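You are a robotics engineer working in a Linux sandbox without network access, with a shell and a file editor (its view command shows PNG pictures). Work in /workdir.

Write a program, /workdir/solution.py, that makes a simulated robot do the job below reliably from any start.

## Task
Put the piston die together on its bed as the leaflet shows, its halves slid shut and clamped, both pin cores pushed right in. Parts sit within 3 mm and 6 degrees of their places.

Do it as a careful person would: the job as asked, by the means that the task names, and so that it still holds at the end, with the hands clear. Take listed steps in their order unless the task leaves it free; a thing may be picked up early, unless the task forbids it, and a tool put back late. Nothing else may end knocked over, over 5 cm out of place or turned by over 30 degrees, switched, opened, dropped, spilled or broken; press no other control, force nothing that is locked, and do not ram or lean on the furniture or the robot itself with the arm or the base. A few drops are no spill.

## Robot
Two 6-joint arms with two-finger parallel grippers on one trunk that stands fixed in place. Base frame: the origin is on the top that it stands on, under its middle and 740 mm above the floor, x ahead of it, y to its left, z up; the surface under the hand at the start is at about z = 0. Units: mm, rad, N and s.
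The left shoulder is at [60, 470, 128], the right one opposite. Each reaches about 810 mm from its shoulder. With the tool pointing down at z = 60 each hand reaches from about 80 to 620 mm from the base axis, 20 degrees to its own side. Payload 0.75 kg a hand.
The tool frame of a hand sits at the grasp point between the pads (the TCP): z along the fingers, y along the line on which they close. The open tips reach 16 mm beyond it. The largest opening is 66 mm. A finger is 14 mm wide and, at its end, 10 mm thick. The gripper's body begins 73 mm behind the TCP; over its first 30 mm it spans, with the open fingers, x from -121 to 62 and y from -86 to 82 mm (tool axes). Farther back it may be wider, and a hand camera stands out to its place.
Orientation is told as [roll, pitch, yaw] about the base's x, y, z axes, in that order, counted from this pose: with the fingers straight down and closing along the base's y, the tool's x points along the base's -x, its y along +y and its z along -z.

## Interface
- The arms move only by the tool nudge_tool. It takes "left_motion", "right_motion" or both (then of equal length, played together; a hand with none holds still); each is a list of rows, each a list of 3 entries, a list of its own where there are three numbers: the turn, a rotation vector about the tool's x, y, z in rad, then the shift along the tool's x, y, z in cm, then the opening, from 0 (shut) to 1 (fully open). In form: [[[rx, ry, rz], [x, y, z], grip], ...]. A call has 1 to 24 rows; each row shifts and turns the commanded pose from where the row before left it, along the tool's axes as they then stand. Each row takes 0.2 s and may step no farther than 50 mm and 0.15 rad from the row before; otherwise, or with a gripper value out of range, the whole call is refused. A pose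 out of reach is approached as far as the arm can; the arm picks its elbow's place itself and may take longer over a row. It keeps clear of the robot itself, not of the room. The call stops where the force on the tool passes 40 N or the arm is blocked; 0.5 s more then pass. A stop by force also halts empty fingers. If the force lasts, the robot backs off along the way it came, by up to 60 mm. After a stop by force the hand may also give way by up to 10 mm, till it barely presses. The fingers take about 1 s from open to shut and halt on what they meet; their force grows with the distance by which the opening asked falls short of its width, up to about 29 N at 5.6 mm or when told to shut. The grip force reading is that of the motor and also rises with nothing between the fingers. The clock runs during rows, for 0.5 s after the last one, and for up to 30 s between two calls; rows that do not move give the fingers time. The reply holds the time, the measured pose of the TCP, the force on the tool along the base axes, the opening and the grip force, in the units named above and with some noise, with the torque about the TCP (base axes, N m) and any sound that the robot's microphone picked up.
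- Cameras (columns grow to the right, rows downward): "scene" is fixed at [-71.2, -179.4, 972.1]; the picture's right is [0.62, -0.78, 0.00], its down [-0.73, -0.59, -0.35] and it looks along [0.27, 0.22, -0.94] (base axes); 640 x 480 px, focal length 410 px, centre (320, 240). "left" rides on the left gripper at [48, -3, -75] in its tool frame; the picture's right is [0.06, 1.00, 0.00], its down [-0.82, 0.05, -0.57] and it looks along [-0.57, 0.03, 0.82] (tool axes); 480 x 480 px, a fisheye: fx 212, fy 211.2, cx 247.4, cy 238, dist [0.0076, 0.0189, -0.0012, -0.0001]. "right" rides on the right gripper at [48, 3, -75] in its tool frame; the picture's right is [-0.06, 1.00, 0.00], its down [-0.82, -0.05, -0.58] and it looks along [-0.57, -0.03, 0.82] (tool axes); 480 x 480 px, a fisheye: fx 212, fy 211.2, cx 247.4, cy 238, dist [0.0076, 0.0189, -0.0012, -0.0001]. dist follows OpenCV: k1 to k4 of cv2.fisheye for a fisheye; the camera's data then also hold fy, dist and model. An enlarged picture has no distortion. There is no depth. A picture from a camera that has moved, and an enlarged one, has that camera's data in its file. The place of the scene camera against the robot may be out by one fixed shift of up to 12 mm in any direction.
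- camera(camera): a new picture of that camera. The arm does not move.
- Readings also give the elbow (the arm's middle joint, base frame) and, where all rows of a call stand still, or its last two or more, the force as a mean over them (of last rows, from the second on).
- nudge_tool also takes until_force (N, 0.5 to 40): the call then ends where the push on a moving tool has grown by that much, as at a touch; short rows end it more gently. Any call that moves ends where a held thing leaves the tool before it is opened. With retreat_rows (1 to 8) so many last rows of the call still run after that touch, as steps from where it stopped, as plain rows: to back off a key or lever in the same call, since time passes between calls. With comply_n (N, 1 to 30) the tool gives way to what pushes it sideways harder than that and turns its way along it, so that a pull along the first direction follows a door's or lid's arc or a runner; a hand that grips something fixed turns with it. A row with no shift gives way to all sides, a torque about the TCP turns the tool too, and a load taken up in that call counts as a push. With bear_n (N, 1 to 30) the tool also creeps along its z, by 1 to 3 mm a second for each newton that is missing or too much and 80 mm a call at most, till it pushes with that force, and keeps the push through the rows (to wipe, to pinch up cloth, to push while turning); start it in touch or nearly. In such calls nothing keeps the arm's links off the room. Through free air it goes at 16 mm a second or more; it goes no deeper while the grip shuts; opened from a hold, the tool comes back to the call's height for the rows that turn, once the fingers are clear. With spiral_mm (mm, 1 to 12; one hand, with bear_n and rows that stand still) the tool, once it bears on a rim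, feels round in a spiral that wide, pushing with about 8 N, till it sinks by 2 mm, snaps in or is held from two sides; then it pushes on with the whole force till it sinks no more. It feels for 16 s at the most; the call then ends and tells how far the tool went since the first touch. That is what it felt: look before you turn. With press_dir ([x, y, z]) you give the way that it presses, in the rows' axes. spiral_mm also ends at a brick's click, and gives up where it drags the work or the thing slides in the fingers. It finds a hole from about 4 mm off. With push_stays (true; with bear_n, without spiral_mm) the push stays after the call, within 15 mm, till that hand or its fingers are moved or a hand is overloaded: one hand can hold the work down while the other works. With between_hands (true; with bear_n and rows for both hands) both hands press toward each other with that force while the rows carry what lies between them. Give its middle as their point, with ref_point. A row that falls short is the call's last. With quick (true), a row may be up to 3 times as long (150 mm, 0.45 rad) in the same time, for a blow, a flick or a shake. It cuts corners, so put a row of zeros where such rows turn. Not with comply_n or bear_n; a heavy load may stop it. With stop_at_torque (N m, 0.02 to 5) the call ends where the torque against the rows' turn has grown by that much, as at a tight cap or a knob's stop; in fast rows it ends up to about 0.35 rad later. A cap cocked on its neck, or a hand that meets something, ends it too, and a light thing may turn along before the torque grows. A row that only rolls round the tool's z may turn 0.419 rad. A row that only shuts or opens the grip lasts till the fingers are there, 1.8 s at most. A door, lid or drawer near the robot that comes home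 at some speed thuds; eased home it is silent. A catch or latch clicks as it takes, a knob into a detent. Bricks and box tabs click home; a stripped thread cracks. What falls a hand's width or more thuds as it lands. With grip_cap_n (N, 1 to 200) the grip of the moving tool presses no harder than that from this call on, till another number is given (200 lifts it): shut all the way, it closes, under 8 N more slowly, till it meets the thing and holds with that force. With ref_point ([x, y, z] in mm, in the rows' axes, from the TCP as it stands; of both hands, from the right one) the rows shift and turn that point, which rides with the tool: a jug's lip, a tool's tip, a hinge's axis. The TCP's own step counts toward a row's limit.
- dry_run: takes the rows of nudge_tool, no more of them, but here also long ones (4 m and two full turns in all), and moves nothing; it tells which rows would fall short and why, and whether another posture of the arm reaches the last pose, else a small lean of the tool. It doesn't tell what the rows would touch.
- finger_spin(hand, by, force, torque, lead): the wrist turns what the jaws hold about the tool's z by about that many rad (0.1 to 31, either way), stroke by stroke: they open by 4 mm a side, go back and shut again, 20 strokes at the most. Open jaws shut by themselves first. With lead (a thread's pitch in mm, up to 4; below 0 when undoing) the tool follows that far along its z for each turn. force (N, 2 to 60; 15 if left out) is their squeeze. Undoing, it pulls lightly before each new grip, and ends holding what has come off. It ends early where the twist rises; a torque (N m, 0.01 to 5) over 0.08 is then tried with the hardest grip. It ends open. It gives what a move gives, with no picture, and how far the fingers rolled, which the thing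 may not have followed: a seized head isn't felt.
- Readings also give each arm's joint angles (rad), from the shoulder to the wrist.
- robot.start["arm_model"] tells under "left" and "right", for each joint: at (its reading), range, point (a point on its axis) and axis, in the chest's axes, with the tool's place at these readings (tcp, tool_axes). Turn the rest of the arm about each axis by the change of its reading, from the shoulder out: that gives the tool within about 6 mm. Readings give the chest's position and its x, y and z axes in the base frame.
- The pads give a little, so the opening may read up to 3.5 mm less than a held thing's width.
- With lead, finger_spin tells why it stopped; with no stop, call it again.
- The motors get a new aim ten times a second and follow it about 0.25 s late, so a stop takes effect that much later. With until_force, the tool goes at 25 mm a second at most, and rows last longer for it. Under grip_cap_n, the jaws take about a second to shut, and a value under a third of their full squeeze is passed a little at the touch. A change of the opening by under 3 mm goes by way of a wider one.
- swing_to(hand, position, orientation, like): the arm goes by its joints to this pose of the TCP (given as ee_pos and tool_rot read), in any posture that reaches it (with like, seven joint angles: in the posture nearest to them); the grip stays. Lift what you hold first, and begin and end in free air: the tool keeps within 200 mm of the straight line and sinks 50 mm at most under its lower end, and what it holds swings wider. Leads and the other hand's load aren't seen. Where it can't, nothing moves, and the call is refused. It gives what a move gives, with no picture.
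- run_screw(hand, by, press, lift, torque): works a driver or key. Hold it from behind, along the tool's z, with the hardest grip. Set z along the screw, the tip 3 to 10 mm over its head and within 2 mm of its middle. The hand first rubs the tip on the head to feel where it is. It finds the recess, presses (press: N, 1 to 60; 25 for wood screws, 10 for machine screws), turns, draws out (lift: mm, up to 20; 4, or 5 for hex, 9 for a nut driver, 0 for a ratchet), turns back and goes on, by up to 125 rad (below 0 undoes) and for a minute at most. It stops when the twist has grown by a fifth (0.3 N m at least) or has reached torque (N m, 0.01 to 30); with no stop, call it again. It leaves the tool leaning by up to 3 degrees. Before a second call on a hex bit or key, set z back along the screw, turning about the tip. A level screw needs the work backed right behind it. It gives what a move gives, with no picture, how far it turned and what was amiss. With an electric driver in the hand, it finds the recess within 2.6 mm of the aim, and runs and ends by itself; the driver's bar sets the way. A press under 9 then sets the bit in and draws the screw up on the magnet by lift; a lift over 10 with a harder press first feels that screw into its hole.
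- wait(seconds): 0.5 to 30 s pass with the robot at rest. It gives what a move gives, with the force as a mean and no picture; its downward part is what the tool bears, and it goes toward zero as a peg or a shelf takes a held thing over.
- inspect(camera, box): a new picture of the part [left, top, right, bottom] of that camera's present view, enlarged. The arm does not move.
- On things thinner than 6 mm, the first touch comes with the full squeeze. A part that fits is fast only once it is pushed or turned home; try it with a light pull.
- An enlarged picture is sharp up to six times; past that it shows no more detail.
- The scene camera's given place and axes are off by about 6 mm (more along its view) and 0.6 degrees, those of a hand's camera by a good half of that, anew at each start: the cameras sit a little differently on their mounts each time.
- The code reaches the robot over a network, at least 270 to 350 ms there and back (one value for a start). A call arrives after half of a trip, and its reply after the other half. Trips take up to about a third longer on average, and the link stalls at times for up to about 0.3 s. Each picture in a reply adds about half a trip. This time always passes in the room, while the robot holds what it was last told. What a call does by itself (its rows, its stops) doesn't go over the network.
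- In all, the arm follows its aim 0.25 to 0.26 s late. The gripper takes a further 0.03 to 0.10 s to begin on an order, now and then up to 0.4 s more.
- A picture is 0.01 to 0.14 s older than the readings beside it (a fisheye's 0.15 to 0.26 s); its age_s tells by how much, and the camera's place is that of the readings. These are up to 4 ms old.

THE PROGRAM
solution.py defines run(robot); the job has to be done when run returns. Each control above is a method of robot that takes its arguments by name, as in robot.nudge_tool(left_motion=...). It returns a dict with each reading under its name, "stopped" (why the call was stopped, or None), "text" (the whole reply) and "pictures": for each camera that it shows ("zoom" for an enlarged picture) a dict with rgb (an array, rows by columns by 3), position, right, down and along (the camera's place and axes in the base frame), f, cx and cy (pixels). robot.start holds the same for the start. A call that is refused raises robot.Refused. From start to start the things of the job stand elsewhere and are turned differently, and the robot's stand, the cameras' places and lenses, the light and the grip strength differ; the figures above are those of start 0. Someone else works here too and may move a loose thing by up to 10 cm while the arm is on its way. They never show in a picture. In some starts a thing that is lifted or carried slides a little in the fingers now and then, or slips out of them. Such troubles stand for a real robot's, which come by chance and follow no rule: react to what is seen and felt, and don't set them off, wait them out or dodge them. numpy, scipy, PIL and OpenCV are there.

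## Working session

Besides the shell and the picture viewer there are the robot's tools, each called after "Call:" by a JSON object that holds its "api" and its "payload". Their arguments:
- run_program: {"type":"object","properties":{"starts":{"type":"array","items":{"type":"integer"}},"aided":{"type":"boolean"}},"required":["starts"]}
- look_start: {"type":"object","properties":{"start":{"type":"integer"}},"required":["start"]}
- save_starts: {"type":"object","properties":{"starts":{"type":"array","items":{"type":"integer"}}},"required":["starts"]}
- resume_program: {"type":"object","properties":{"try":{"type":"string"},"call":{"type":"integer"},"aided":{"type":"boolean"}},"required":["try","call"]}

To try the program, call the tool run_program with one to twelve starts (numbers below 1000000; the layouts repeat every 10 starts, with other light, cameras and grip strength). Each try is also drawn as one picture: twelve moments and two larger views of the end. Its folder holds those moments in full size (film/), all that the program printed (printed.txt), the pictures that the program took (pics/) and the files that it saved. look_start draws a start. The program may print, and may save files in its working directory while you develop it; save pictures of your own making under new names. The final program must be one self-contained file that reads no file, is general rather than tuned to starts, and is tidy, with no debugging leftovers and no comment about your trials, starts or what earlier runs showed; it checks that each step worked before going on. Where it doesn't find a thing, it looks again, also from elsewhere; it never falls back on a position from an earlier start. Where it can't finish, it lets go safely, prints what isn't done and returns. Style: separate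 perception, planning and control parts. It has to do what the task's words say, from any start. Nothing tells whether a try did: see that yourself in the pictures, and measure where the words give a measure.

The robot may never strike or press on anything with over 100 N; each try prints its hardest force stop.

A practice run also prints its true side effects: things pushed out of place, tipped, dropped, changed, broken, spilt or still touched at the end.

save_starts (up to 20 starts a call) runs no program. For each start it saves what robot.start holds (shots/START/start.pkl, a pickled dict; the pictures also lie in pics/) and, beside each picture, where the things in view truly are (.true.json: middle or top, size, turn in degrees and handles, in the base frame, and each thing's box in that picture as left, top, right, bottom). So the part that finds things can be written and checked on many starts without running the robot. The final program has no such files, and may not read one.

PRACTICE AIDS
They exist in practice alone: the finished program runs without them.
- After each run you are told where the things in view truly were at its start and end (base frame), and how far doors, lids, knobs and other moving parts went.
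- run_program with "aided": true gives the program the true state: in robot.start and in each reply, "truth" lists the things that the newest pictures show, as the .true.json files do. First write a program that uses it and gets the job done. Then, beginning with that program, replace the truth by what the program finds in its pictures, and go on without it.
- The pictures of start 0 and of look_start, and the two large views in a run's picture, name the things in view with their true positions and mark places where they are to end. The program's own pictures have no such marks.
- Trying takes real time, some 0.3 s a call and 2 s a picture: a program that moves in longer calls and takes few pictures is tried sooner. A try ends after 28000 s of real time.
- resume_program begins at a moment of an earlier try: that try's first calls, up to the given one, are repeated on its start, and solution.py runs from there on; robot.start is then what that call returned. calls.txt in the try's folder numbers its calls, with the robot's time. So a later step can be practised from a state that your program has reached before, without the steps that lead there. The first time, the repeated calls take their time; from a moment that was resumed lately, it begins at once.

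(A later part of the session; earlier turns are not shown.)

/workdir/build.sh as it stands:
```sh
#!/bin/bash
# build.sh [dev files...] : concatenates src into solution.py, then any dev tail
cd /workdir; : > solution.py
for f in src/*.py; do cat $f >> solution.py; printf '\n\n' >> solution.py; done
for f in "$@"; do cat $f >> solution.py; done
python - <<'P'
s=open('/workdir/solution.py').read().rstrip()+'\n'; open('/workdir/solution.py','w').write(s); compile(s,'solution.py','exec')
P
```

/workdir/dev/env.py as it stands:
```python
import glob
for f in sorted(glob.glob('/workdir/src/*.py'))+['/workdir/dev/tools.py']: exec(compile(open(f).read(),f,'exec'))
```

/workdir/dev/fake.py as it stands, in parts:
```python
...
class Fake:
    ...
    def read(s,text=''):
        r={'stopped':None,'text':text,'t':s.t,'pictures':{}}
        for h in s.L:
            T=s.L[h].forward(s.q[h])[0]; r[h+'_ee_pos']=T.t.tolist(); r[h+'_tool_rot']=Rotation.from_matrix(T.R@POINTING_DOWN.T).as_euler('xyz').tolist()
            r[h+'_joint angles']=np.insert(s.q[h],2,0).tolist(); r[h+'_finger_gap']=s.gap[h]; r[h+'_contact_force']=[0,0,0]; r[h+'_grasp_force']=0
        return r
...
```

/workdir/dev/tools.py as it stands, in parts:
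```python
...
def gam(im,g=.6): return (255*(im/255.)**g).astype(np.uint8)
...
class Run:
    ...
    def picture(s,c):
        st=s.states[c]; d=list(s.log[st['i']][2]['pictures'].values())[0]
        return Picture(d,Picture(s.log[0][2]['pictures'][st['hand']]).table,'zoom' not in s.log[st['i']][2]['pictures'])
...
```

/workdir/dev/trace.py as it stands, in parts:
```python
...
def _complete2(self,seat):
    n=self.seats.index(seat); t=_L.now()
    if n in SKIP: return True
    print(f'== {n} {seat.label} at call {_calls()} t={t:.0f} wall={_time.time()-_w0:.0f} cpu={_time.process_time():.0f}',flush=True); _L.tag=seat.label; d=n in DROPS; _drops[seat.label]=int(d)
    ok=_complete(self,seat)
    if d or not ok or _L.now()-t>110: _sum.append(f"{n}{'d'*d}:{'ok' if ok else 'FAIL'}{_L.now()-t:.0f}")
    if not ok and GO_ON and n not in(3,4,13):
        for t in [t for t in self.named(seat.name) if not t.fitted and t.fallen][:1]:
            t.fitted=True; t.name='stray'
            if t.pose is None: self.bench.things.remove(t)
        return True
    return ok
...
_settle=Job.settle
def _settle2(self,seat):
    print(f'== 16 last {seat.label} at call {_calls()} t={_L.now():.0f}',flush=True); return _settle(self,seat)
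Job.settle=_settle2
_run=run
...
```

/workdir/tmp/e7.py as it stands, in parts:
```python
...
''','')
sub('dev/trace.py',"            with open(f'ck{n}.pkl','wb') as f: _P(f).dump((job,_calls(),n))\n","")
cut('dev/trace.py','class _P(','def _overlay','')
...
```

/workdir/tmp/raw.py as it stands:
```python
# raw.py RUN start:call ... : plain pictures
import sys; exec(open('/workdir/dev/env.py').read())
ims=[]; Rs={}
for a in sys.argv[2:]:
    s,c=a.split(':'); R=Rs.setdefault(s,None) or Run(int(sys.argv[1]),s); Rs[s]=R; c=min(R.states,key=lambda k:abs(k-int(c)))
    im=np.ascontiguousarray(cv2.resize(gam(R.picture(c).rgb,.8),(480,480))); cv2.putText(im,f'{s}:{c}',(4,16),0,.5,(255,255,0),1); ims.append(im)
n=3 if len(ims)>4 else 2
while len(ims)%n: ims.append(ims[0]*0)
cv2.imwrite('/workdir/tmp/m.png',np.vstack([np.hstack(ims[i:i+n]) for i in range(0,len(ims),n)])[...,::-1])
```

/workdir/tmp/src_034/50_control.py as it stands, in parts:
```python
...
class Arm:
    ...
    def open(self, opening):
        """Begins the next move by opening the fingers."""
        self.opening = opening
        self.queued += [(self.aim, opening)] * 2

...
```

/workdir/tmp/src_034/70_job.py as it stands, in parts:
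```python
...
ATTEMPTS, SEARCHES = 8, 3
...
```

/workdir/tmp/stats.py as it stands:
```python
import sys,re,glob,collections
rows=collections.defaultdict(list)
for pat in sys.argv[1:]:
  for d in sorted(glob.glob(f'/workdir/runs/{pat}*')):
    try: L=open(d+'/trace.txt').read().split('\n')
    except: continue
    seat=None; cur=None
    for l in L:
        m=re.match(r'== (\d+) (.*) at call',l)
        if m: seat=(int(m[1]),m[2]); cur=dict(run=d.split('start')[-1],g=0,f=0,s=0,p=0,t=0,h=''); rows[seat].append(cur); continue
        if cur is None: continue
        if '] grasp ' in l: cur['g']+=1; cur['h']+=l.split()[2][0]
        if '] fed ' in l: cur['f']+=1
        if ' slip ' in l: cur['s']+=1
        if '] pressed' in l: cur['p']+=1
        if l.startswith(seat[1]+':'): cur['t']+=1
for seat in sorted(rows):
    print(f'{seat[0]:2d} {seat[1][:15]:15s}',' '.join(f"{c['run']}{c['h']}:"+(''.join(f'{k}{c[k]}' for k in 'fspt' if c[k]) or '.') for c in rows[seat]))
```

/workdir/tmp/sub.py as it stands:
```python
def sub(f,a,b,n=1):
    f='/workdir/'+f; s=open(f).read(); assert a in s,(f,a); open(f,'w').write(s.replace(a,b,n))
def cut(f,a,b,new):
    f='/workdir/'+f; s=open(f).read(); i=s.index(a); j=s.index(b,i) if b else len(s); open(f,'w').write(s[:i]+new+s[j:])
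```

Call:
{"api": "run_program", "payload": {"starts": [80,81,82,83,84,85,86,87,88,89,90,91]}}

```text
start 80: the program ran to its end; ended at 1078 s after 472 calls; force stops 0; side effects: none; picture: runs/034_start80/film.png
truly, at the start (base frame, mm): side core middle [275.0, 421.0, 28.0], turned 90.0 degrees; side core middle [275.0, 319.0, 28.0], turned -90.0 degrees; wedge core middle [275.0, 370.0, 28.0], turned -90.0 degrees; left die half middle [235.0, 186.0, 24.0], turned -103.0 degrees; die clamp middle [69.0, 140.0, 17.0], turned -73.0 degrees; pin core middle [170.0, 336.0, 15.0], turned 0.0 degrees; dowel middle [206.0, -335.0, 19.0], turned -90.0 degrees; right die half middle [268.0, -101.0, 24.0], turned -106.0 degrees; die clamp middle [108.0, 283.0, 17.0], turned -94.0 degrees; pin core middle [170.0, -236.0, 15.0], turned 180.0 degrees; dowel middle [254.0, -335.0, 19.0], turned -90.0 degrees; ring insert middle [32.0, 334.0, 5.0], turned -81.0 degrees; crown die middle [368.0, -226.0, 12.0], turned -96.0 degrees; feeder sleeve middle [9.0, -105.0, 18.0], turned -66.0 degrees; foam filter middle [8.0, -162.0, 9.0], turned -98.0 degrees; pouring cup middle [41.0, -274.0, 20.0], turned -121.0 degrees
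truly, at the end (base frame, mm): left die half middle [197.0, 73.0, 46.0], turned -90.0 degrees; die clamp middle [260.0, 50.0, 67.0], turned -90.0 degrees; pin core middle [211.0, 91.0, 42.0], turned 174.0 degrees; dowel middle [239.0, 25.0, 75.0], turned -1.0 degrees; right die half middle [197.0, 28.0, 46.0], turned -90.0 degrees; die clamp middle [133.0, 50.0, 67.0], turned 90.0 degrees; pin core middle [210.0, 10.0, 42.0], turned 162.0 degrees; dowel middle [240.0, 76.0, 75.0], turned 15.0 degrees; crown die middle [215.0, 52.0, 82.0], turned -91.0 degrees; feeder sleeve middle [210.0, 51.0, 98.0], turned -176.0 degrees; pouring cup middle [160.0, 50.0, 90.0], turned -41.0 degrees; leaflet middle [509.0, 110.0, 133.0], turned -83.0 degrees
8:ok110

start 81: the program ran to its end; ended at 889 s after 391 calls; force stops 0; side effects: none; picture: runs/034_start81/film.png
truly, at the start (base frame, mm): side core middle [275.0, 371.0, 28.0], turned 90.0 degrees; side core middle [275.0, 269.0, 28.0], turned -90.0 degrees; wedge core middle [275.0, 320.0, 28.0], turned -90.0 degrees; left die half middle [304.0, 185.0, 24.0], turned -96.0 degrees; die clamp middle [52.0, 81.0, 17.0], turned -101.0 degrees; pin core middle [170.0, 286.0, 15.0], turned 0.0 degrees; dowel middle [206.0, -385.0, 19.0], turned -90.0 degrees; right die half middle [333.0, -164.0, 24.0], turned -102.0 degrees; die clamp middle [-8.0, 141.0, 17.0], turned -90.0 degrees; pin core middle [170.0, -286.0, 15.0], turned 180.0 degrees; dowel middle [254.0, -385.0, 19.0], turned -90.0 degrees; ring insert middle [103.0, 224.0, 5.0], turned -122.0 degrees; crown die middle [355.0, -307.0, 12.0], turned -54.0 degrees; feeder sleeve middle [26.0, -114.0, 18.0], turned -111.0 degrees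; foam filter middle [130.0, -162.0, 9.0], turned -69.0 degrees; pouring cup middle [14.0, -309.0, 20.0], turned -88.0 degrees
truly, at the end (base frame, mm): left die half middle [197.0, 22.0, 46.0], turned -90.0 degrees; die clamp middle [261.0, 0.0, 67.0], turned -90.0 degrees; pin core middle [210.0, 41.0, 42.0], turned 173.0 degrees; dowel middle [239.0, -26.0, 75.0], turned 15.0 degrees; right die half middle [197.0, -22.0, 46.0], turned -90.0 degrees; die clamp middle [135.0, 0.0, 67.0], turned -90.0 degrees; pin core middle [210.0, -40.0, 42.0], turned 6.0 degrees; dowel middle [239.0, 26.0, 75.0], turned 120.0 degrees; crown die middle [215.0, 1.0, 82.0], turned -90.0 degrees; feeder sleeve middle [211.0, 0.0, 98.0], turned -140.0 degrees; pouring cup middle [160.0, 1.0, 90.0], turned -71.0 degrees

start 82: the program ran to its end; ended at 973 s after 399 calls; force stops 0; side effects: none; picture: runs/034_start82/film.png
truly, at the start (base frame, mm): side core middle [275.0, 421.0, 28.0], turned 90.0 degrees; side core middle [275.0, 319.0, 28.0], turned -90.0 degrees; wedge core middle [275.0, 370.0, 28.0], turned -90.0 degrees; left die half middle [237.0, 210.0, 24.0], turned -60.0 degrees; die clamp middle [85.0, 176.0, 17.0], turned -121.0 degrees; pin core middle [170.0, 336.0, 15.0], turned 0.0 degrees; dowel middle [206.0, -335.0, 19.0], turned -90.0 degrees; right die half middle [295.0, -109.0, 24.0], turned -82.0 degrees; die clamp middle [132.0, 187.0, 17.0], turned -113.0 degrees; pin core middle [170.0, -236.0, 15.0], turned 180.0 degrees; dowel middle [254.0, -335.0, 19.0], turned -90.0 degrees; ring insert middle [27.0, 300.0, 5.0], turned -85.0 degrees; crown die middle [336.0, -219.0, 12.0], turned -74.0 degrees; feeder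 sleeve middle [37.0, -109.0, 18.0], turned -129.0 degrees; foam filter middle [1.0, -161.0, 9.0], turned -112.0 degrees; pouring cup middle [0.0, -291.0, 20.0], turned -122.0 degrees
truly, at the end (base frame, mm): left die half middle [197.0, 72.0, 46.0], turned -90.0 degrees; die clamp middle [134.0, 50.0, 67.0], turned 90.0 degrees; pin core middle [210.0, 91.0, 42.0], turned 174.0 degrees; dowel middle [239.0, 25.0, 75.0], turned 166.0 degrees; right die half middle [197.0, 28.0, 46.0], turned -90.0 degrees; die clamp middle [262.0, 50.0, 67.0], turned -90.0 degrees; pin core middle [211.0, 10.0, 42.0], turned 70.0 degrees; dowel middle [240.0, 76.0, 75.0], turned 134.0 degrees; crown die middle [215.0, 51.0, 82.0], turned -90.0 degrees; feeder sleeve middle [211.0, 51.0, 98.0], turned -160.0 degrees; pouring cup middle [161.0, 50.0, 90.0], turned -48.0 degrees

start 83: the program ran to its end; ended at 1031 s after 467 calls; force stops 0; side effects: none; picture: runs/034_start83/film.png
truly, at the start (base frame, mm): side core middle [275.0, 421.0, 28.0], turned 90.0 degrees; side core middle [275.0, 319.0, 28.0], turned -90.0 degrees; wedge core middle [275.0, 370.0, 28.0], turned -90.0 degrees; left die half middle [300.0, 192.0, 24.0], turned -117.0 degrees; die clamp middle [183.0, 204.0, 17.0], turned -98.0 degrees; pin core middle [170.0, 336.0, 15.0], turned 0.0 degrees; dowel middle [206.0, -335.0, 19.0], turned -90.0 degrees; right die half middle [219.0, -113.0, 24.0], turned -57.0 degrees; die clamp middle [1.0, 219.0, 17.0], turned -116.0 degrees; pin core middle [170.0, -236.0, 15.0], turned 180.0 degrees; dowel middle [254.0, -335.0, 19.0], turned -90.0 degrees; ring insert middle [121.0, 260.0, 5.0], turned -54.0 degrees; crown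 die middle [340.0, -249.0, 12.0], turned -66.0 degrees; feeder sleeve middle [49.0, -140.0, 18.0], turned -63.0 degrees; foam filter middle [99.0, -180.0, 9.0], turned -80.0 degrees; pouring cup middle [92.0, -257.0, 20.0], turned -66.0 degrees
truly, at the end (base frame, mm): left die half middle [197.0, 72.0, 46.0], turned -90.0 degrees; die clamp middle [263.0, 50.0, 67.0], turned -90.0 degrees; pin core middle [210.0, 91.0, 42.0], turned 175.0 degrees; dowel middle [239.0, 25.0, 75.0], turned -11.0 degrees; right die half middle [197.0, 28.0, 46.0], turned -90.0 degrees; die clamp middle [134.0, 50.0, 67.0], turned 89.0 degrees; pin core middle [211.0, 10.0, 42.0], turned 6.0 degrees; dowel middle [239.0, 76.0, 75.0], turned 65.0 degrees; crown die middle [214.0, 51.0, 82.0], turned -90.0 degrees; feeder sleeve middle [210.0, 51.0, 98.0], turned -49.0 degrees; pouring cup middle [160.0, 50.0, 90.0], turned 10.0 degrees; leaflet middle [515.0, 152.0, 133.0], turned -91.0 degrees

start 84: the program ran to its end; ended at 1020 s after 452 calls; force stops 0; side effects: none; picture: runs/034_start84/film.png
truly, at the start (base frame, mm): side core middle [275.0, 421.0, 28.0], turned 90.0 degrees; side core middle [275.0, 319.0, 28.0], turned -90.0 degrees; wedge core middle [275.0, 370.0, 28.0], turned -90.0 degrees; left die half middle [184.0, 198.0, 24.0], turned -86.0 degrees; die clamp middle [132.0, 258.0, 17.0], turned -57.0 degrees; pin core middle [170.0, 336.0, 15.0], turned 0.0 degrees; dowel middle [206.0, -335.0, 19.0], turned -90.0 degrees; right die half middle [240.0, -150.0, 24.0], turned -82.0 degrees; die clamp middle [71.0, 179.0, 17.0], turned -84.0 degrees; pin core middle [170.0, -236.0, 15.0], turned 180.0 degrees; dowel middle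 [254.0, -335.0, 19.0], turned -90.0 degrees; ring insert middle [45.0, 342.0, 5.0], turned -74.0 degrees; crown die middle [346.0, -245.0, 12.0], turned -113.0 degrees; feeder sleeve middle [78.0, -85.0, 18.0], turned -119.0 degrees; foam filter middle [64.0, -156.0, 9.0], turned -86.0 degrees; pouring cup middle [17.0, -271.0, 20.0], turned -117.0 degrees
truly, at the end (base frame, mm): left die half middle [197.0, 72.0, 46.0], turned -90.0 degrees; die clamp middle [135.0, 50.0, 67.0], turned 90.0 degrees; pin core middle [210.0, 90.0, 42.0], turned 173.0 degrees; dowel middle [239.0, 24.0, 75.0], turned 170.0 degrees; right die half middle [197.0, 27.0, 46.0], turned -90.0 degrees; die clamp middle [262.0, 50.0, 67.0], turned -90.0 degrees; pin core middle [210.0, 9.0, 42.0], turned 6.0 degrees; dowel middle [240.0, 75.0, 75.0], turned -29.0 degrees; crown die middle [215.0, 50.0, 82.0], turned -90.0 degrees; feeder sleeve middle [211.0, 50.0, 98.0], turned -137.0 degrees; pouring cup middle [161.0, 49.0, 90.0], turned -39.0 degrees; leaflet middle [470.0, 99.0, 133.0], turned -96.0 degrees

start 85: the program ran to its end; ended at 942 s after 411 calls; force stops 0; side effects: none; picture: runs/034_start85/film.png
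truly, at the start (base frame, mm): side core middle [275.0, 371.0, 28.0], turned 90.0 degrees; side core middle [275.0, 269.0, 28.0], turned -90.0 degrees; wedge core middle [275.0, 320.0, 28.0], turned -90.0 degrees; left die half middle [334.0, 167.0, 24.0], turned -106.0 degrees; die clamp middle [123.0, 200.0, 17.0], turned -56.0 degrees; pin core middle [170.0, 286.0, 15.0], turned 0.0 degrees; dowel middle [206.0, -385.0, 19.0], turned -90.0 degrees; right die half middle [205.0, -201.0, 24.0], turned -97.0 degrees; die clamp middle [129.0, 146.0, 17.0], turned -63.0 degrees; pin core middle [170.0, -286.0, 15.0], turned 180.0 degrees; dowel middle [254.0, -385.0, 19.0], turned -90.0 degrees; ring insert middle [20.0, 279.0, 5.0], turned -76.0 degrees; crown die middle [340.0, -246.0, 12.0], turned -91.0 degrees; feeder sleeve middle [45.0, -88.0, 18.0], turned -59.0 degrees; foam filter middle [37.0, -261.0, 9.0], turned -91.0 degrees; pouring cup middle [95.0, -292.0, 20.0], turned -86.0 degrees
truly, at the end (base frame, mm): left die half middle [197.0, 22.0, 46.0], turned -91.0 degrees; die clamp middle [134.0, 1.0, 67.0], turned -91.0 degrees; pin core middle [210.0, 41.0, 42.0], turned 173.0 degrees; dowel middle [239.0, -26.0, 75.0], turned -121.0 degrees; right die half middle [197.0, -22.0, 46.0], turned -91.0 degrees; die clamp middle [263.0, 0.0, 67.0], turned -89.0 degrees; pin core middle [210.0, -41.0, 42.0], turned 7.0 degrees; dowel middle [239.0, 26.0, 75.0], turned 120.0 degrees; crown die middle [214.0, 1.0, 82.0], turned -91.0 degrees; feeder sleeve middle [210.0, 1.0, 98.0], turned 164.0 degrees; pouring cup middle [161.0, 0.0, 90.0], turned 100.0 degrees; leaflet middle [510.0, -131.0, 133.0], turned -89.0 degrees

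start 86: the program ran to its end; ended at 812 s after 368 calls; force stops 0; side effects: none; picture: runs/034_start86/film.png
truly, at the start (base frame, mm): side core middle [275.0, 421.0, 28.0], turned 90.0 degrees; side core middle [275.0, 319.0, 28.0], turned -90.0 degrees; wedge core middle [275.0, 370.0, 28.0], turned -90.0 degrees; left die half middle [169.0, 210.0, 24.0], turned -117.0 degrees; die clamp middle [81.0, 109.0, 17.0], turned -116.0 degrees; pin core middle [170.0, 336.0, 15.0], turned 0.0 degrees; dowel middle [206.0, -335.0, 19.0], turned -90.0 degrees; right die half middle [193.0, -116.0, 24.0], turned -51.0 degrees; die clamp middle [12.0, 235.0, 17.0], turned -93.0 degrees; pin core middle [170.0, -236.0, 15.0], turned 180.0 degrees; dowel middle [254.0, -335.0, 19.0], turned -90.0 degrees; ring insert middle [67.0, 321.0, 5.0], turned -58.0 degrees; crown die middle [357.0, -198.0, 12.0], turned -107.0 degrees; feeder sleeve middle [57.0, -68.0, 18.0], turned -106.0 degrees; foam filter middle [59.0, -183.0, 9.0], turned -72.0 degrees; pouring cup middle [96.0, -291.0, 20.0], turned -110.0 degrees
truly, at the end (base frame, mm): side core middle [210.0, 62.0, 35.0], turned 90.0 degrees; side core middle [210.0, 38.0, 35.0], turned -90.0 degrees; wedge core middle [210.0, 50.0, 35.0], turned 90.0 degrees; left die half middle [197.0, 72.0, 46.0], turned -90.0 degrees; die clamp middle [260.0, 50.0, 67.0], turned -90.0 degrees; pin core middle [210.0, 90.0, 42.0], turned 173.0 degrees; dowel middle [206.0, -335.0, 19.0], turned -90.0 degrees; right die half middle [197.0, 28.0, 46.0], turned -90.0 degrees; die clamp middle [134.0, 51.0, 67.0], turned 90.0 degrees; pin core middle [210.0, 10.0, 42.0], turned 7.0 degrees;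 dowel middle [254.0, -335.0, 19.0], turned -90.0 degrees; crown die middle [357.0, -198.0, 12.0], turned -107.0 degrees; feeder sleeve middle [57.0, -68.0, 18.0], turned -106.0 degrees; foam filter middle [59.0, -183.0, 9.0], turned -72.0 degrees; pouring cup middle [96.0, -291.0, 20.0], turned -110.0 degrees; leaflet middle [457.0, 128.0, 133.0], turned -103.0 degrees
9:FAIL315

start 87: the program ran to its end; ended at 993 s after 438 calls; force stops 0; side effects: none; picture: runs/034_start87/film.png
truly, at the start (base frame, mm): side core middle [275.0, 321.0, 28.0], turned 90.0 degrees; side core middle [275.0, 219.0, 28.0], turned -90.0 degrees; wedge core middle [275.0, 270.0, 28.0], turned -90.0 degrees; left die half middle [324.0, 135.0, 24.0], turned -102.0 degrees; die clamp middle [34.0, 119.0, 17.0], turned -114.0 degrees; pin core middle [170.0, 236.0, 15.0], turned 0.0 degrees; dowel middle [206.0, -435.0, 19.0], turned -90.0 degrees; right die half middle [338.0, -133.0, 24.0], turned -129.0 degrees; die clamp middle [142.0, 152.0, 17.0], turned -88.0 degrees; pin core middle [170.0, -336.0, 15.0], turned 180.0 degrees; dowel middle [254.0, -435.0, 19.0], turned -90.0 degrees; ring insert middle [44.0, 246.0, 5.0], turned -100.0 degrees; crown die middle [358.0, -320.0, 12.0], turned -61.0 degrees; feeder sleeve middle [-13.0, -93.0, 18.0], turned -66.0 degrees; foam filter middle [140.0, -176.0, 9.0], turned -122.0 degrees; pouring cup middle [12.0, -313.0, 20.0], turned -96.0 degrees
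truly, at the end (base frame, mm): left die half middle [197.0, -28.0, 46.0], turned -90.0 degrees; die clamp middle [134.0, -49.0, 67.0], turned 89.0 degrees; pin core middle [210.0, -9.0, 42.0], turned 174.0 degrees; dowel middle [239.0, -76.0, 75.0], turned 91.0 degrees; right die half middle [197.0, -72.0, 46.0], turned -90.0 degrees; die clamp middle [261.0, -50.0, 67.0], turned -90.0 degrees; pin core middle [210.0, -90.0, 42.0], turned 107.0 degrees; dowel middle [239.0, -24.0, 75.0], turned 164.0 degrees; crown die middle [214.0, -50.0, 82.0], turned -91.0 degrees; feeder sleeve middle [209.0, -50.0, 98.0], turned -111.0 degrees; pouring cup middle [160.0, -50.0, 90.0], turned -35.0 degrees; leaflet middle [546.0, -109.0, 133.0], turned -90.0 degrees

start 88: the program ran to its end; ended at 905 s after 392 calls; force stops 0; side effects: none; picture: runs/034_start88/film.png
truly, at the start (base frame, mm): side core middle [275.0, 321.0, 28.0], turned 90.0 degrees; side core middle [275.0, 219.0, 28.0], turned -90.0 degrees; wedge core middle [275.0, 270.0, 28.0], turned -90.0 degrees; left die half middle [294.0, 112.0, 24.0], turned -114.0 degrees; die clamp middle [153.0, 97.0, 17.0], turned -103.0 degrees; pin core middle [170.0, 236.0, 15.0], turned 0.0 degrees; dowel middle [206.0, -435.0, 19.0], turned -90.0 degrees; right die half middle [307.0, -226.0, 24.0], turned -85.0 degrees; die clamp middle [66.0, 196.0, 17.0], turned -78.0 degrees; pin core middle [170.0, -336.0, 15.0], turned 180.0 degrees; dowel middle [254.0, -435.0, 19.0], turned -90.0 degrees; ring insert middle [54.0, 287.0, 5.0], turned -64.0 degrees; crown die middle [268.0, -312.0, 12.0], turned -89.0 degrees; feeder sleeve middle [116.0, -161.0, 18.0], turned -113.0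 degrees; foam filter middle [-1.0, -204.0, 9.0], turned -109.0 degrees; pouring cup middle [159.0, -253.0, 20.0], turned -99.0 degrees
truly, at the end (base frame, mm): left die half middle [197.0, -28.0, 46.0], turned -90.0 degrees; die clamp middle [261.0, -50.0, 67.0], turned -90.0 degrees; pin core middle [210.0, -9.0, 42.0], turned 174.0 degrees; dowel middle [239.0, -76.0, 75.0], turned 135.0 degrees; right die half middle [197.0, -72.0, 46.0], turned -90.0 degrees; die clamp middle [134.0, -50.0, 67.0], turned 90.0 degrees; pin core middle [210.0, -90.0, 42.0], turned 91.0 degrees; dowel middle [239.0, -24.0, 75.0], turned 118.0 degrees; crown die middle [214.0, -49.0, 82.0], turned -91.0 degrees; feeder sleeve middle [210.0, -48.0, 98.0], turned 40.0 degrees; pouring cup middle [160.0, -50.0, 90.0], turned -91.0 degrees

start 89: the program ran to its end; ended at 1002 s after 452 calls; force stops 0; side effects: none; picture: runs/034_start89/film.png
truly, at the start (base frame, mm): side core middle [275.0, 371.0, 28.0], turned 90.0 degrees; side core middle [275.0, 269.0, 28.0], turned -90.0 degrees; wedge core middle [275.0, 320.0, 28.0], turned -90.0 degrees; left die half middle [181.0, 186.0, 24.0], turned -81.0 degrees; die clamp middle [11.0, 130.0, 17.0], turned -71.0 degrees; pin core middle [170.0, 286.0, 15.0], turned 0.0 degrees; dowel middle [206.0, -385.0, 19.0], turned -90.0 degrees; right die half middle [211.0, -169.0, 24.0], turned -81.0 degrees; die clamp middle [89.0, 276.0, 17.0], turned -67.0 degrees; pin core middle [170.0, -286.0, 15.0], turned 180.0 degrees; dowel middle [254.0, -385.0, 19.0], turned -90.0 degrees; ring insert middle [14.0, 276.0, 5.0], turned -119.0 degrees; crown die middle [316.0, -291.0, 12.0], turned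 -115.0 degrees; feeder sleeve middle [70.0, -37.0, 18.0], turned -101.0 degrees; foam filter middle [75.0, -228.0, 9.0], turned -90.0 degrees; pouring cup middle [11.0, -238.0, 20.0], turned -77.0 degrees
truly, at the end (base frame, mm): left die half middle [197.0, 22.0, 46.0], turned -90.0 degrees; die clamp middle [261.0, -1.0, 67.0], turned 89.0 degrees; pin core middle [210.0, 41.0, 42.0], turned 174.0 degrees; dowel middle [239.0, -26.0, 75.0], turned -30.0 degrees; right die half middle [197.0, -22.0, 46.0], turned -90.0 degrees; die clamp middle [134.0, 0.0, 67.0], turned 89.0 degrees; pin core middle [210.0, -41.0, 42.0], turned 5.0 degrees; dowel middle [240.0, 26.0, 75.0], turned 77.0 degrees; crown die middle [215.0, 1.0, 82.0], turned -91.0 degrees; feeder sleeve middle [211.0, 1.0, 98.0], turned 85.0 degrees; foam filter middle [160.0, 0.0, 69.0], turned 81.0 degrees; pouring cup middle [160.0, 1.0, 90.0], turned -76.0 degrees; leaflet middle [504.0, 91.0, 133.0], turned -97.0 degrees

start 90: the program ran to its end; ended at 929 s after 396 calls; force stops 0; side effects: none; picture: runs/034_start90/film.png
truly, at the start (base frame, mm): side core middle [275.0, 421.0, 28.0], turned 90.0 degrees; side core middle [275.0, 319.0, 28.0], turned -90.0 degrees; wedge core middle [275.0, 370.0, 28.0], turned -90.0 degrees; left die half middle [235.0, 186.0, 24.0], turned -103.0 degrees; die clamp middle [69.0, 140.0, 17.0], turned -73.0 degrees; pin core middle [170.0, 336.0, 15.0], turned 0.0 degrees; dowel middle [206.0, -335.0, 19.0], turned -90.0 degrees; right die half middle [268.0, -101.0, 24.0], turned -106.0 degrees; die clamp middle [108.0, 283.0, 17.0], turned -94.0 degrees; pin core middle [170.0, -236.0, 15.0], turned 180.0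 degrees; dowel middle [254.0, -335.0, 19.0], turned -90.0 degrees; ring insert middle [32.0, 334.0, 5.0], turned -81.0 degrees; crown die middle [368.0, -226.0, 12.0], turned -96.0 degrees; feeder sleeve middle [9.0, -105.0, 18.0], turned -66.0 degrees; foam filter middle [8.0, -162.0, 9.0], turned -98.0 degrees; pouring cup middle [41.0, -274.0, 20.0], turned -121.0 degrees
truly, at the end (base frame, mm): left die half middle [197.0, 72.0, 46.0], turned -90.0 degrees; die clamp middle [261.0, 50.0, 67.0], turned -90.0 degrees; pin core middle [210.0, 91.0, 42.0], turned 175.0 degrees; dowel middle [239.0, 24.0, 75.0], turned 61.0 degrees; right die half middle [197.0, 28.0, 46.0], turned -90.0 degrees; die clamp middle [134.0, 50.0, 67.0], turned 90.0 degrees; pin core middle [211.0, 10.0, 42.0], turned 88.0 degrees; dowel middle [239.0, 76.0, 75.0], turned 135.0 degrees; crown die middle [215.0, 49.0, 82.0], turned -90.0 degrees; feeder sleeve middle [210.0, 49.0, 98.0], turned -105.0 degrees; pouring cup middle [161.0, 50.0, 90.0], turned -45.0 degrees; leaflet middle [509.0, 110.0, 133.0], turned -83.0 degrees

start 91: the program ran to its end; ended at 947 s after 431 calls; force stops 0; side effects: none; picture: runs/034_start91/film.png
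truly, at the start (base frame, mm): side core middle [275.0, 371.0, 28.0], turned 90.0 degrees; side core middle [275.0, 269.0, 28.0], turned -90.0 degrees; wedge core middle [275.0, 320.0, 28.0], turned -90.0 degrees; left die half middle [304.0, 185.0, 24.0], turned -96.0 degrees; die clamp middle [52.0, 81.0, 17.0], turned -101.0 degrees; pin core middle [170.0, 286.0, 15.0], turned 0.0 degrees; dowel middle [206.0, -385.0, 19.0], turned -90.0 degrees; right die half middle [333.0, -164.0, 24.0], turned -102.0 degrees; die clamp middle [-8.0, 141.0, 17.0], turned -90.0 degrees; pin core middle [170.0, -286.0, 15.0], turned 180.0 degrees; dowel middle [254.0, -385.0, 19.0], turned -90.0 degrees; ring insert middle [103.0, 224.0, 5.0], turned -122.0 degrees; crown die middle [355.0, -307.0, 12.0], turned -54.0 degrees; feeder sleeve middle [26.0, -114.0, 18.0], turned -111.0 degrees; foam filter middle [130.0, -162.0, 9.0], turned -69.0 degrees; pouring cup middle [14.0, -309.0, 20.0], turned -88.0 degrees
truly, at the end (base frame, mm): left die half middle [197.0, 22.0, 46.0], turned -91.0 degrees; die clamp middle [262.0, -1.0, 67.0], turned -91.0 degrees; pin core middle [210.0, 41.0, 42.0], turned 174.0 degrees; dowel middle [239.0, -26.0, 75.0], turned 133.0 degrees; right die half middle [197.0, -22.0, 46.0], turned -91.0 degrees; die clamp middle [135.0, 0.0, 67.0], turned -92.0 degrees; pin core middle [210.0, -41.0, 42.0], turned 5.0 degrees; dowel middle [239.0, 26.0, 75.0], turned -91.0 degrees; crown die middle [215.0, 0.0, 82.0], turned -90.0 degrees; feeder sleeve middle [211.0, 0.0, 98.0], turned 144.0 degrees; pouring cup middle [161.0, 0.0, 90.0], turned -98.0 degrees
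```

```bash
cd /workdir; awk '/^== 9 /,/^end/' runs/034_start86/trace.txt | cut -c1-150; python tmp/stats.py 034; grep -h "^[a-z ]*: " runs/034_*/trace.txt | sort | uniq -c | sort -rn
```

```text
== 9 ring insert at call 217 t=493 wall=822 cpu=100
  [219] grasp left 11.38 51.80 0.07 0.00 ring insert
  [224] look failed
ring insert: the ring insert isn't where it was
ring insert: the ring insert isn't to be seen
ring insert: the ring insert isn't to be seen
ring insert: the ring insert isn't to be seen
ring insert: the ring insert isn't to be seen
ring insert: the ring insert isn't to be seen
ring insert: the ring insert isn't to be seen
ring insert: the ring insert isn't to be seen
Not done: ring insert, left dowel, right dowel, foam filter, crown die, pouring cup, feeder sleeve
end 812.3 1174.658103942871 {'swing_to': 1.1, 'nudge_tool': 409.4, 'camera': 109.2, 'dry_run': 52.0, 'inspect': 93.6}
 0 right side core 80l:. 81l:s1 82l:. 83l:. 84l:. 85l:. 86l:. 87l:. 88l:. 89l:. 90l:. 91l:.
 1 left side core  80l:f1 81l:. 82l:. 83l:. 84l:. 85l:. 86l:. 87l:. 88l:. 89l:. 90l:. 91l:.
 2 wedge core      80l:. 81l:. 82l:. 83l:s1 84l:. 85l:. 86l:. 87l:. 88l:. 89l:. 90l:. 91l:.
 3 left half       80l:s1 81l:. 82l:s1 83l:. 84l:. 85l:s1 86l:. 87l:f1s1 88l:s1 89l:. 90l:. 91l:.
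 4 right half      80r:s1 81r:s1 82r:. 83r:s1 84r:f1s2 85r:f1s2 86r:. 87r:s1 88r:f1s2 89rr:s1t1 90r:s1 91r:s1
 5 far clamp       80l:s1 81l:. 82l:. 83l:. 84l:. 85l:. 86l:. 87l:. 88l:. 89l:. 90l:. 91l:.
 6 near clamp      80l:. 81l:. 82l:. 83l:. 84l:. 85l:. 86l:. 87l:. 88l:. 89l:. 90l:. 91l:.
 7 left pin core   80l:f1p1 81l:. 82l:. 83l:. 84l:s1 85l:f1s1 86l:. 87l:. 88l:. 89l:. 90l:. 91l:f1
 8 right pin core  80rr:t1 81r:. 82r:. 83r:. 84r:. 85r:. 86r:. 87r:. 88r:. 89r:. 90r:. 91r:.
 9 ring insert     80l:p1 81l:p1 82l:p1 83l:f1p1 84l:f1s1p2 85l:p1 86l:t8 87l:p1 88l:p1 89l:p1 90l:p1 91l:p1
10 left dowel      80r:. 81r:. 82r:f1 83r:f1 84r:. 85r:. 87r:f1 88r:. 89rr:t1 90r:. 91r:.
11 right dowel     80r:f1 81r:. 82r:f1 83r:f1s1 84r:. 85r:. 87r:. 88r:. 89r:. 90r:f1 91r:.
12 foam filter     80r:f1 81r:. 82r:. 83r:. 84r:. 85r:. 87r:s1 88r:. 89r:. 90r:. 91r:.
13 crown die       80r:. 81r:. 82r:. 83rr:t1 84r:. 85r:. 87r:. 88r:. 89r:. 90r:. 91r:.
14 pouring cup     80r:. 81r:. 82r:. 83r:. 84r:. 85r:. 87r:. 88r:. 89r:. 90r:. 91rr:t1
15 feeder sleeve   80r:f1 81r:. 82r:. 83r:f2 84r:. 85r:. 87r:. 88r:. 89r:. 90r:. 91r:.
16 last left pin c 80:. 81:. 82:. 83:. 84:p2 85:. 87:. 88:. 89:. 90:. 91:.
16 last right pin  80:p1 81:. 82:. 83:. 84:p1 85:. 87:p2 88:. 89:. 90:p1 91:.
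      7 ring insert: the ring insert isn't to be seen
      1 ring insert: the ring insert isn't where it was
      1 right pin core: the pin core slipped out of the fingers
      1 right half: the right half isn't where it was
      1 pouring cup: the pouring cup isn't where it was
      1 left dowel: the dowel isn't where it was
      1 crown die: the crown die slipped out of the fingers
```

```bash
cd /workdir && python - <<'E'
import pickle
S=pickle.load(open(f'/workdir/runs/034_start86/states.pkl','rb')); print([(c,S[c]['hand'][0],S[c]['tool'][0].round().tolist()) for c in S if 217<c<250])
for c in (218,222,224): 
    if c in S: print(c,[(n,p[0].round(1)) for i,n,p,f in S[c]['things'] if n=='ring insert'])
E
OMP_NUM_THREADS=1 python tmp/raw.py 34 86:222 86:224 86:229 86:232 86:235 86:238; grep -B3 -A8 "slipped out" runs/034_start8[03]/trace.txt | grep -v " line \| feed \|judge" | cut -c17-170
```

```text
[(222, 'l', [63.0, 311.0, 80.0]), (224, 'l', [63.0, 308.0, 33.0]), (225, 'l', [63.0, 308.0, 32.0]), (230, 'l', [63.0, 313.0, 170.0]), (233, 'l', [63.0, 314.0, 170.0]), (236, 'l', [125.0, 248.0, 171.0]), (239, 'l', [41.0, 279.0, 170.0]), (242, 'l', [200.0, 330.0, 171.0]), (245, 'l', [200.0, 179.0, 174.0]), (248, 'l', [58.0, 81.0, 171.0])]
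222 [('ring insert', array([ 6.280e+01,  3.133e+02, -1.000e-01]))]
224 [('ring insert', array([ 6.280e+01,  3.133e+02, -1.000e-01]))]
/trace.txt-  [200] at grasp [ 0.09 -0.5   1.66]
/trace.txt-  [202] at grasp [-1.03 -0.61 -1.17]
/trace.txt-  [205] !! stopped in row 16 (right hand): the held thing left the tool; the commanded pose is now the measured one None right joints allow a t
/trace.txt:right pin core: the pin core slipped out of the fingers
/trace.txt-  [208] glimpsed pin core [  28.86 -144.27   18.78] 177.50 -119.16
/trace.txt-  [216] found pin core [  27.52 -136.33   10.78] 90.04 -80.69
/trace.txt-  [217] grasp right 11.44 21.20 10.04 10.00 right pin core
/trace.txt-  [222] at grasp [-0.87 -0.38  0.18]
/trace.txt-  [228] held True  [ 0.29 -0.09 -0.5 ] [0.14 0.21 0.28] 20.8

/trace.txt-  [362] look failed
/trace.txt-  [362] held True  [-0.49  0.04  0.1 ] [-0.15 -0.13  0.04] 37.3
/trace.txt-  [363] !! stopped in row 12 (right hand): the held thing left the tool; the commanded pose is now the measured one None right joints allow a t
/trace.txt:crown die: the crown die slipped out of the fingers
/trace.txt-  [367] glimpsed crown die [ 351.84 -261.2     0.22] 0.36 25.01
/trace.txt-  [371] look failed
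/trace.txt-  [371] found crown die [ 352.23 -261.25    0.53] 0.22 25.37
/trace.txt-  [372] grasp right 4.69 37.70 0.22 0.00 crown die
/trace.txt-  [377] at grasp [-0.47  0.91 -1.98]
/trace.txt-  [378] at grasp [-0.26  0.27  0.6 ]
/trace.txt-  [380] look failed
```

View /workdir/tmp/m.png

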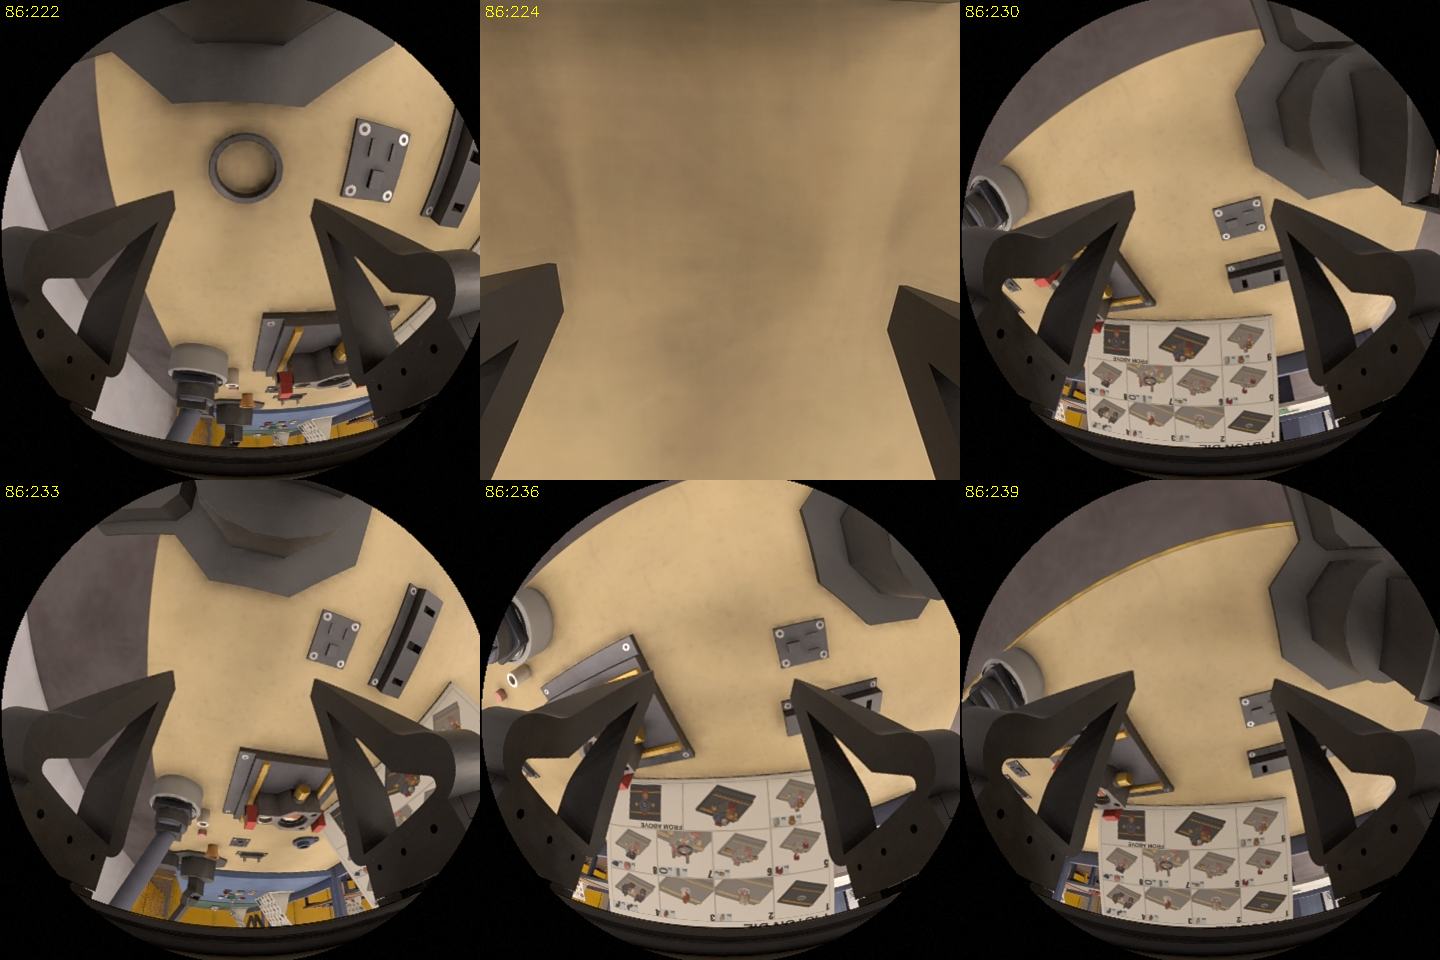

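```bash
cd /workdir && ls runs/034_start86 runs/034_start86/film; cat > tmp/z.py <<'E'
exec(open('/workdir/dev/env.py').read())
R=Run(34,'86'); ims=[gam(R.picture(c).rgb,.45) for c in (222,225,233,230)]
out=[cv2.resize(ims[0][0:240,100:400],None,fx=2.4,fy=2.4),cv2.resize(ims[1][0:240,100:400],None,fx=2.4,fy=2.4),cv2.resize(ims[2][0:240,100:400],None,fx=2.4,fy=2.4),cv2.resize(ims[3][0:240,180:480],None,fx=2.4,fy=2.4)]
cv2.imwrite('/workdir/tmp/m.png',np.vstack([np.hstack(out[:2]),np.hstack(out[2:])])[...,::-1])
for i in range(219,228): print(i,R.log[i][0],R.log[i][2].get('t'),R.log[i][2].get('sound'),R.log[i][2].get('stopped'),R.log[i][2].get('left_ee_pos'),R.log[i][2].get('left_contact_force'))
E
OMP_NUM_THREADS=1 python tmp/z.py
```

```text
runs/034_start86:
calls.txt
film
film.png
log.pkl
logpics0.pkl
logpics1.pkl
logpics2.pkl
pics
printed.txt
solution.py
states.pkl
trace.txt

runs/034_start86/film:
00_0s.png
01_31s.png
02_87s.png
03_126s.png
04_161s.png
05_209s.png
06_265s.png
07_332s.png
08_412s.png
09_541s.png
10_672s.png
11_812s.png
219 dry_run None None None None None
220 nudge_tool 509.2 None None [60.9, 311.7, 89.6] [-0.1, -3.1, 0.9]
221 nudge_tool 511.0 None None [60.3, 312.1, 79.7] [0.5, -0.8, 2.0]
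222 camera None None None None None
223 nudge_tool 514.7 None None [61.2, 309.8, 31.9] [0.9, -0.6, 2.3]
224 inspect None None None None None
225 camera None None None None None
226 nudge_tool 519.1 None None [61.2, 310.2, 62.5] [-0.4, -0.1, -2.7]
227 dry_run None None None None None
```

View /workdir/tmp/m.png

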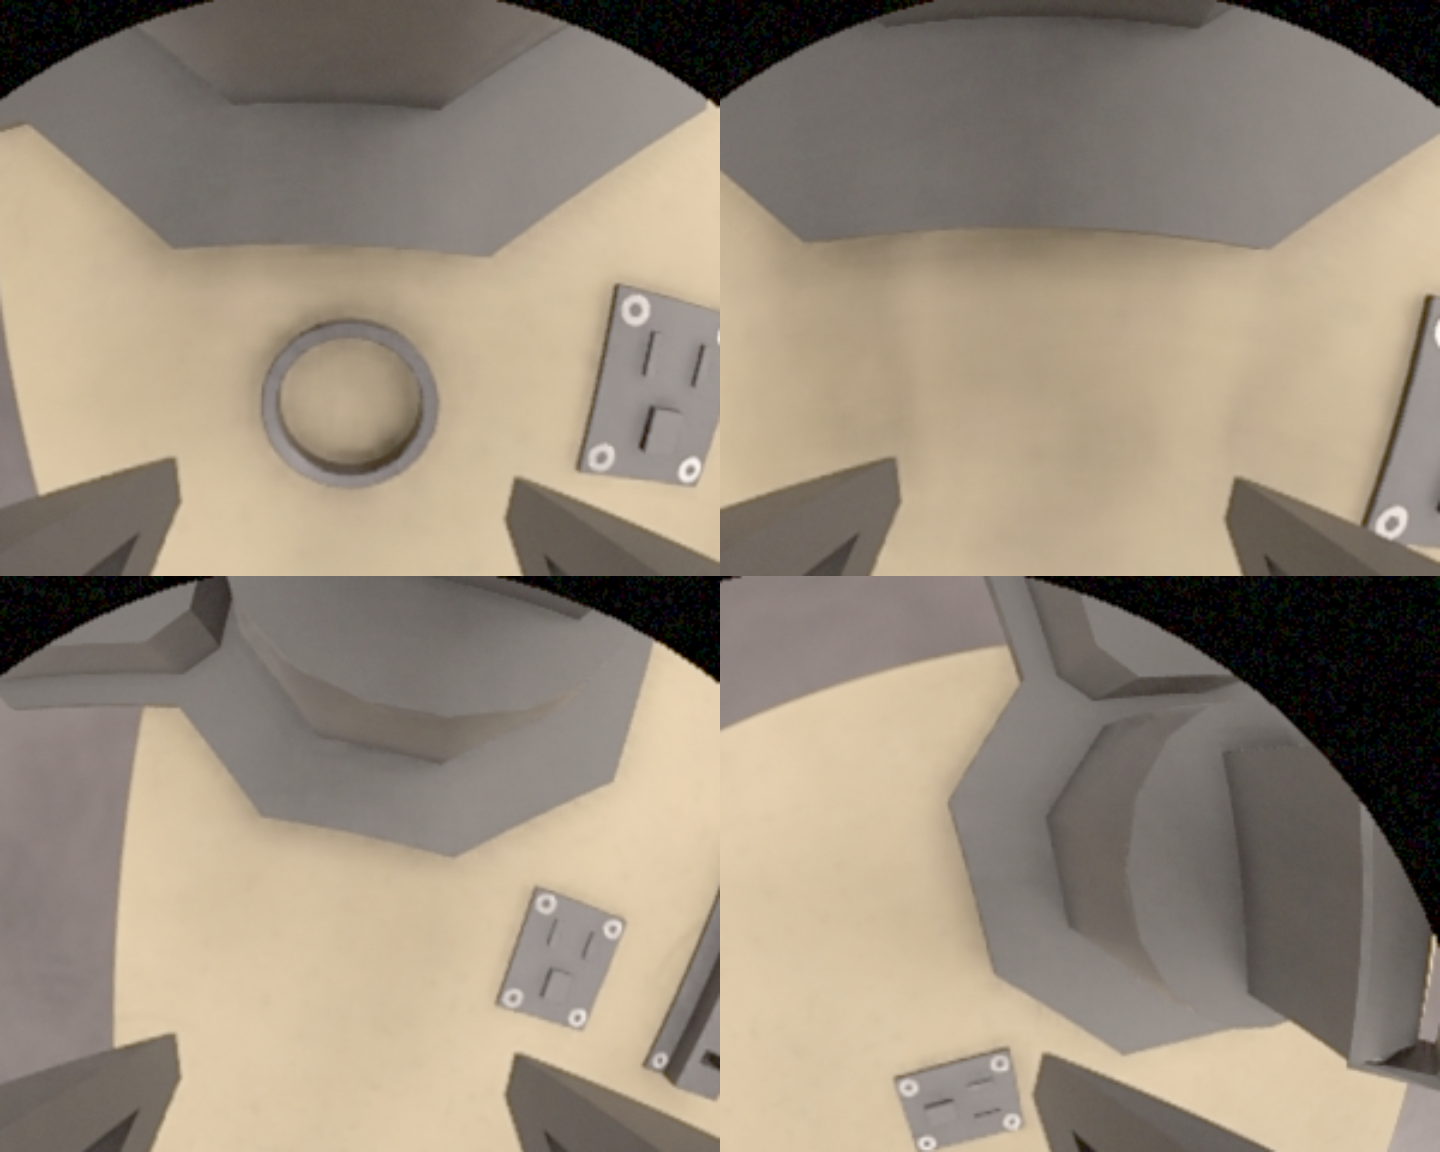

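View /workdir/runs/034_start86/film.png

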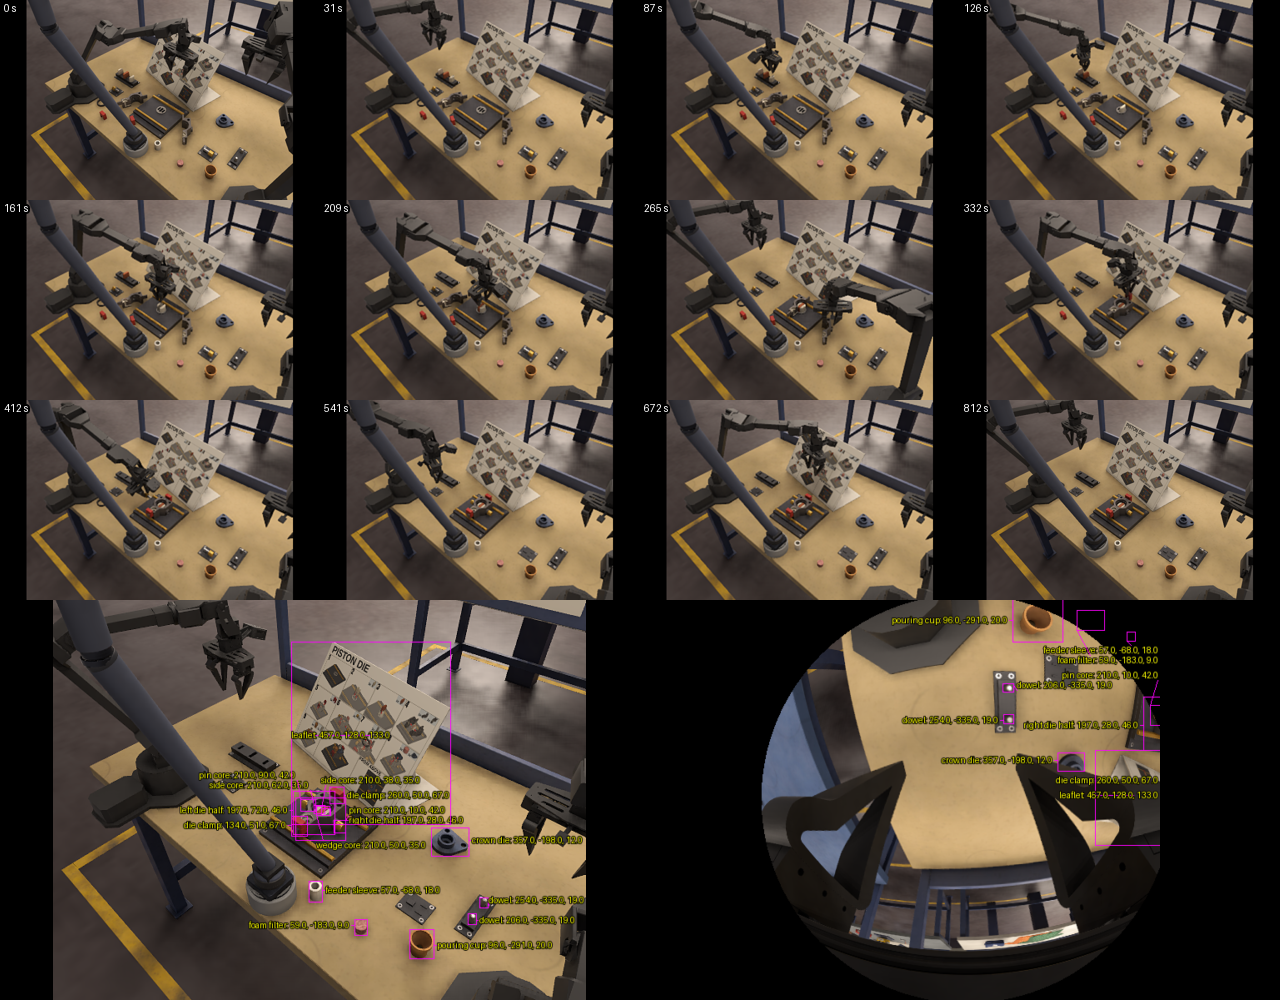

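```bash
cd /workdir && cat > dev/opts.py <<'E'
import random as _r
DROPS=_r.SystemRandom().choice([(0,1,2),(0,1,2),(3,4)]); SKIP=[n for n in range(16) if n not in DROPS]; GO_ON=True; ATTEMPTS=5; SEARCHES=1
E
cd tmp && python - <<'E'
from sub import *
sub('dev/trace.py',"def _settle2(self,seat):\n","def _settle2(self,seat):\n    if seat.label not in self.occupants: return True\n")
sub('dev/trace.py',"if not ok and GO_ON and n not in(3,4,13):","if not ok and GO_ON and n!=13:")
E
cd .. && ./build.sh dev/log.py dev/trace.py
```

```text
(no output)
```

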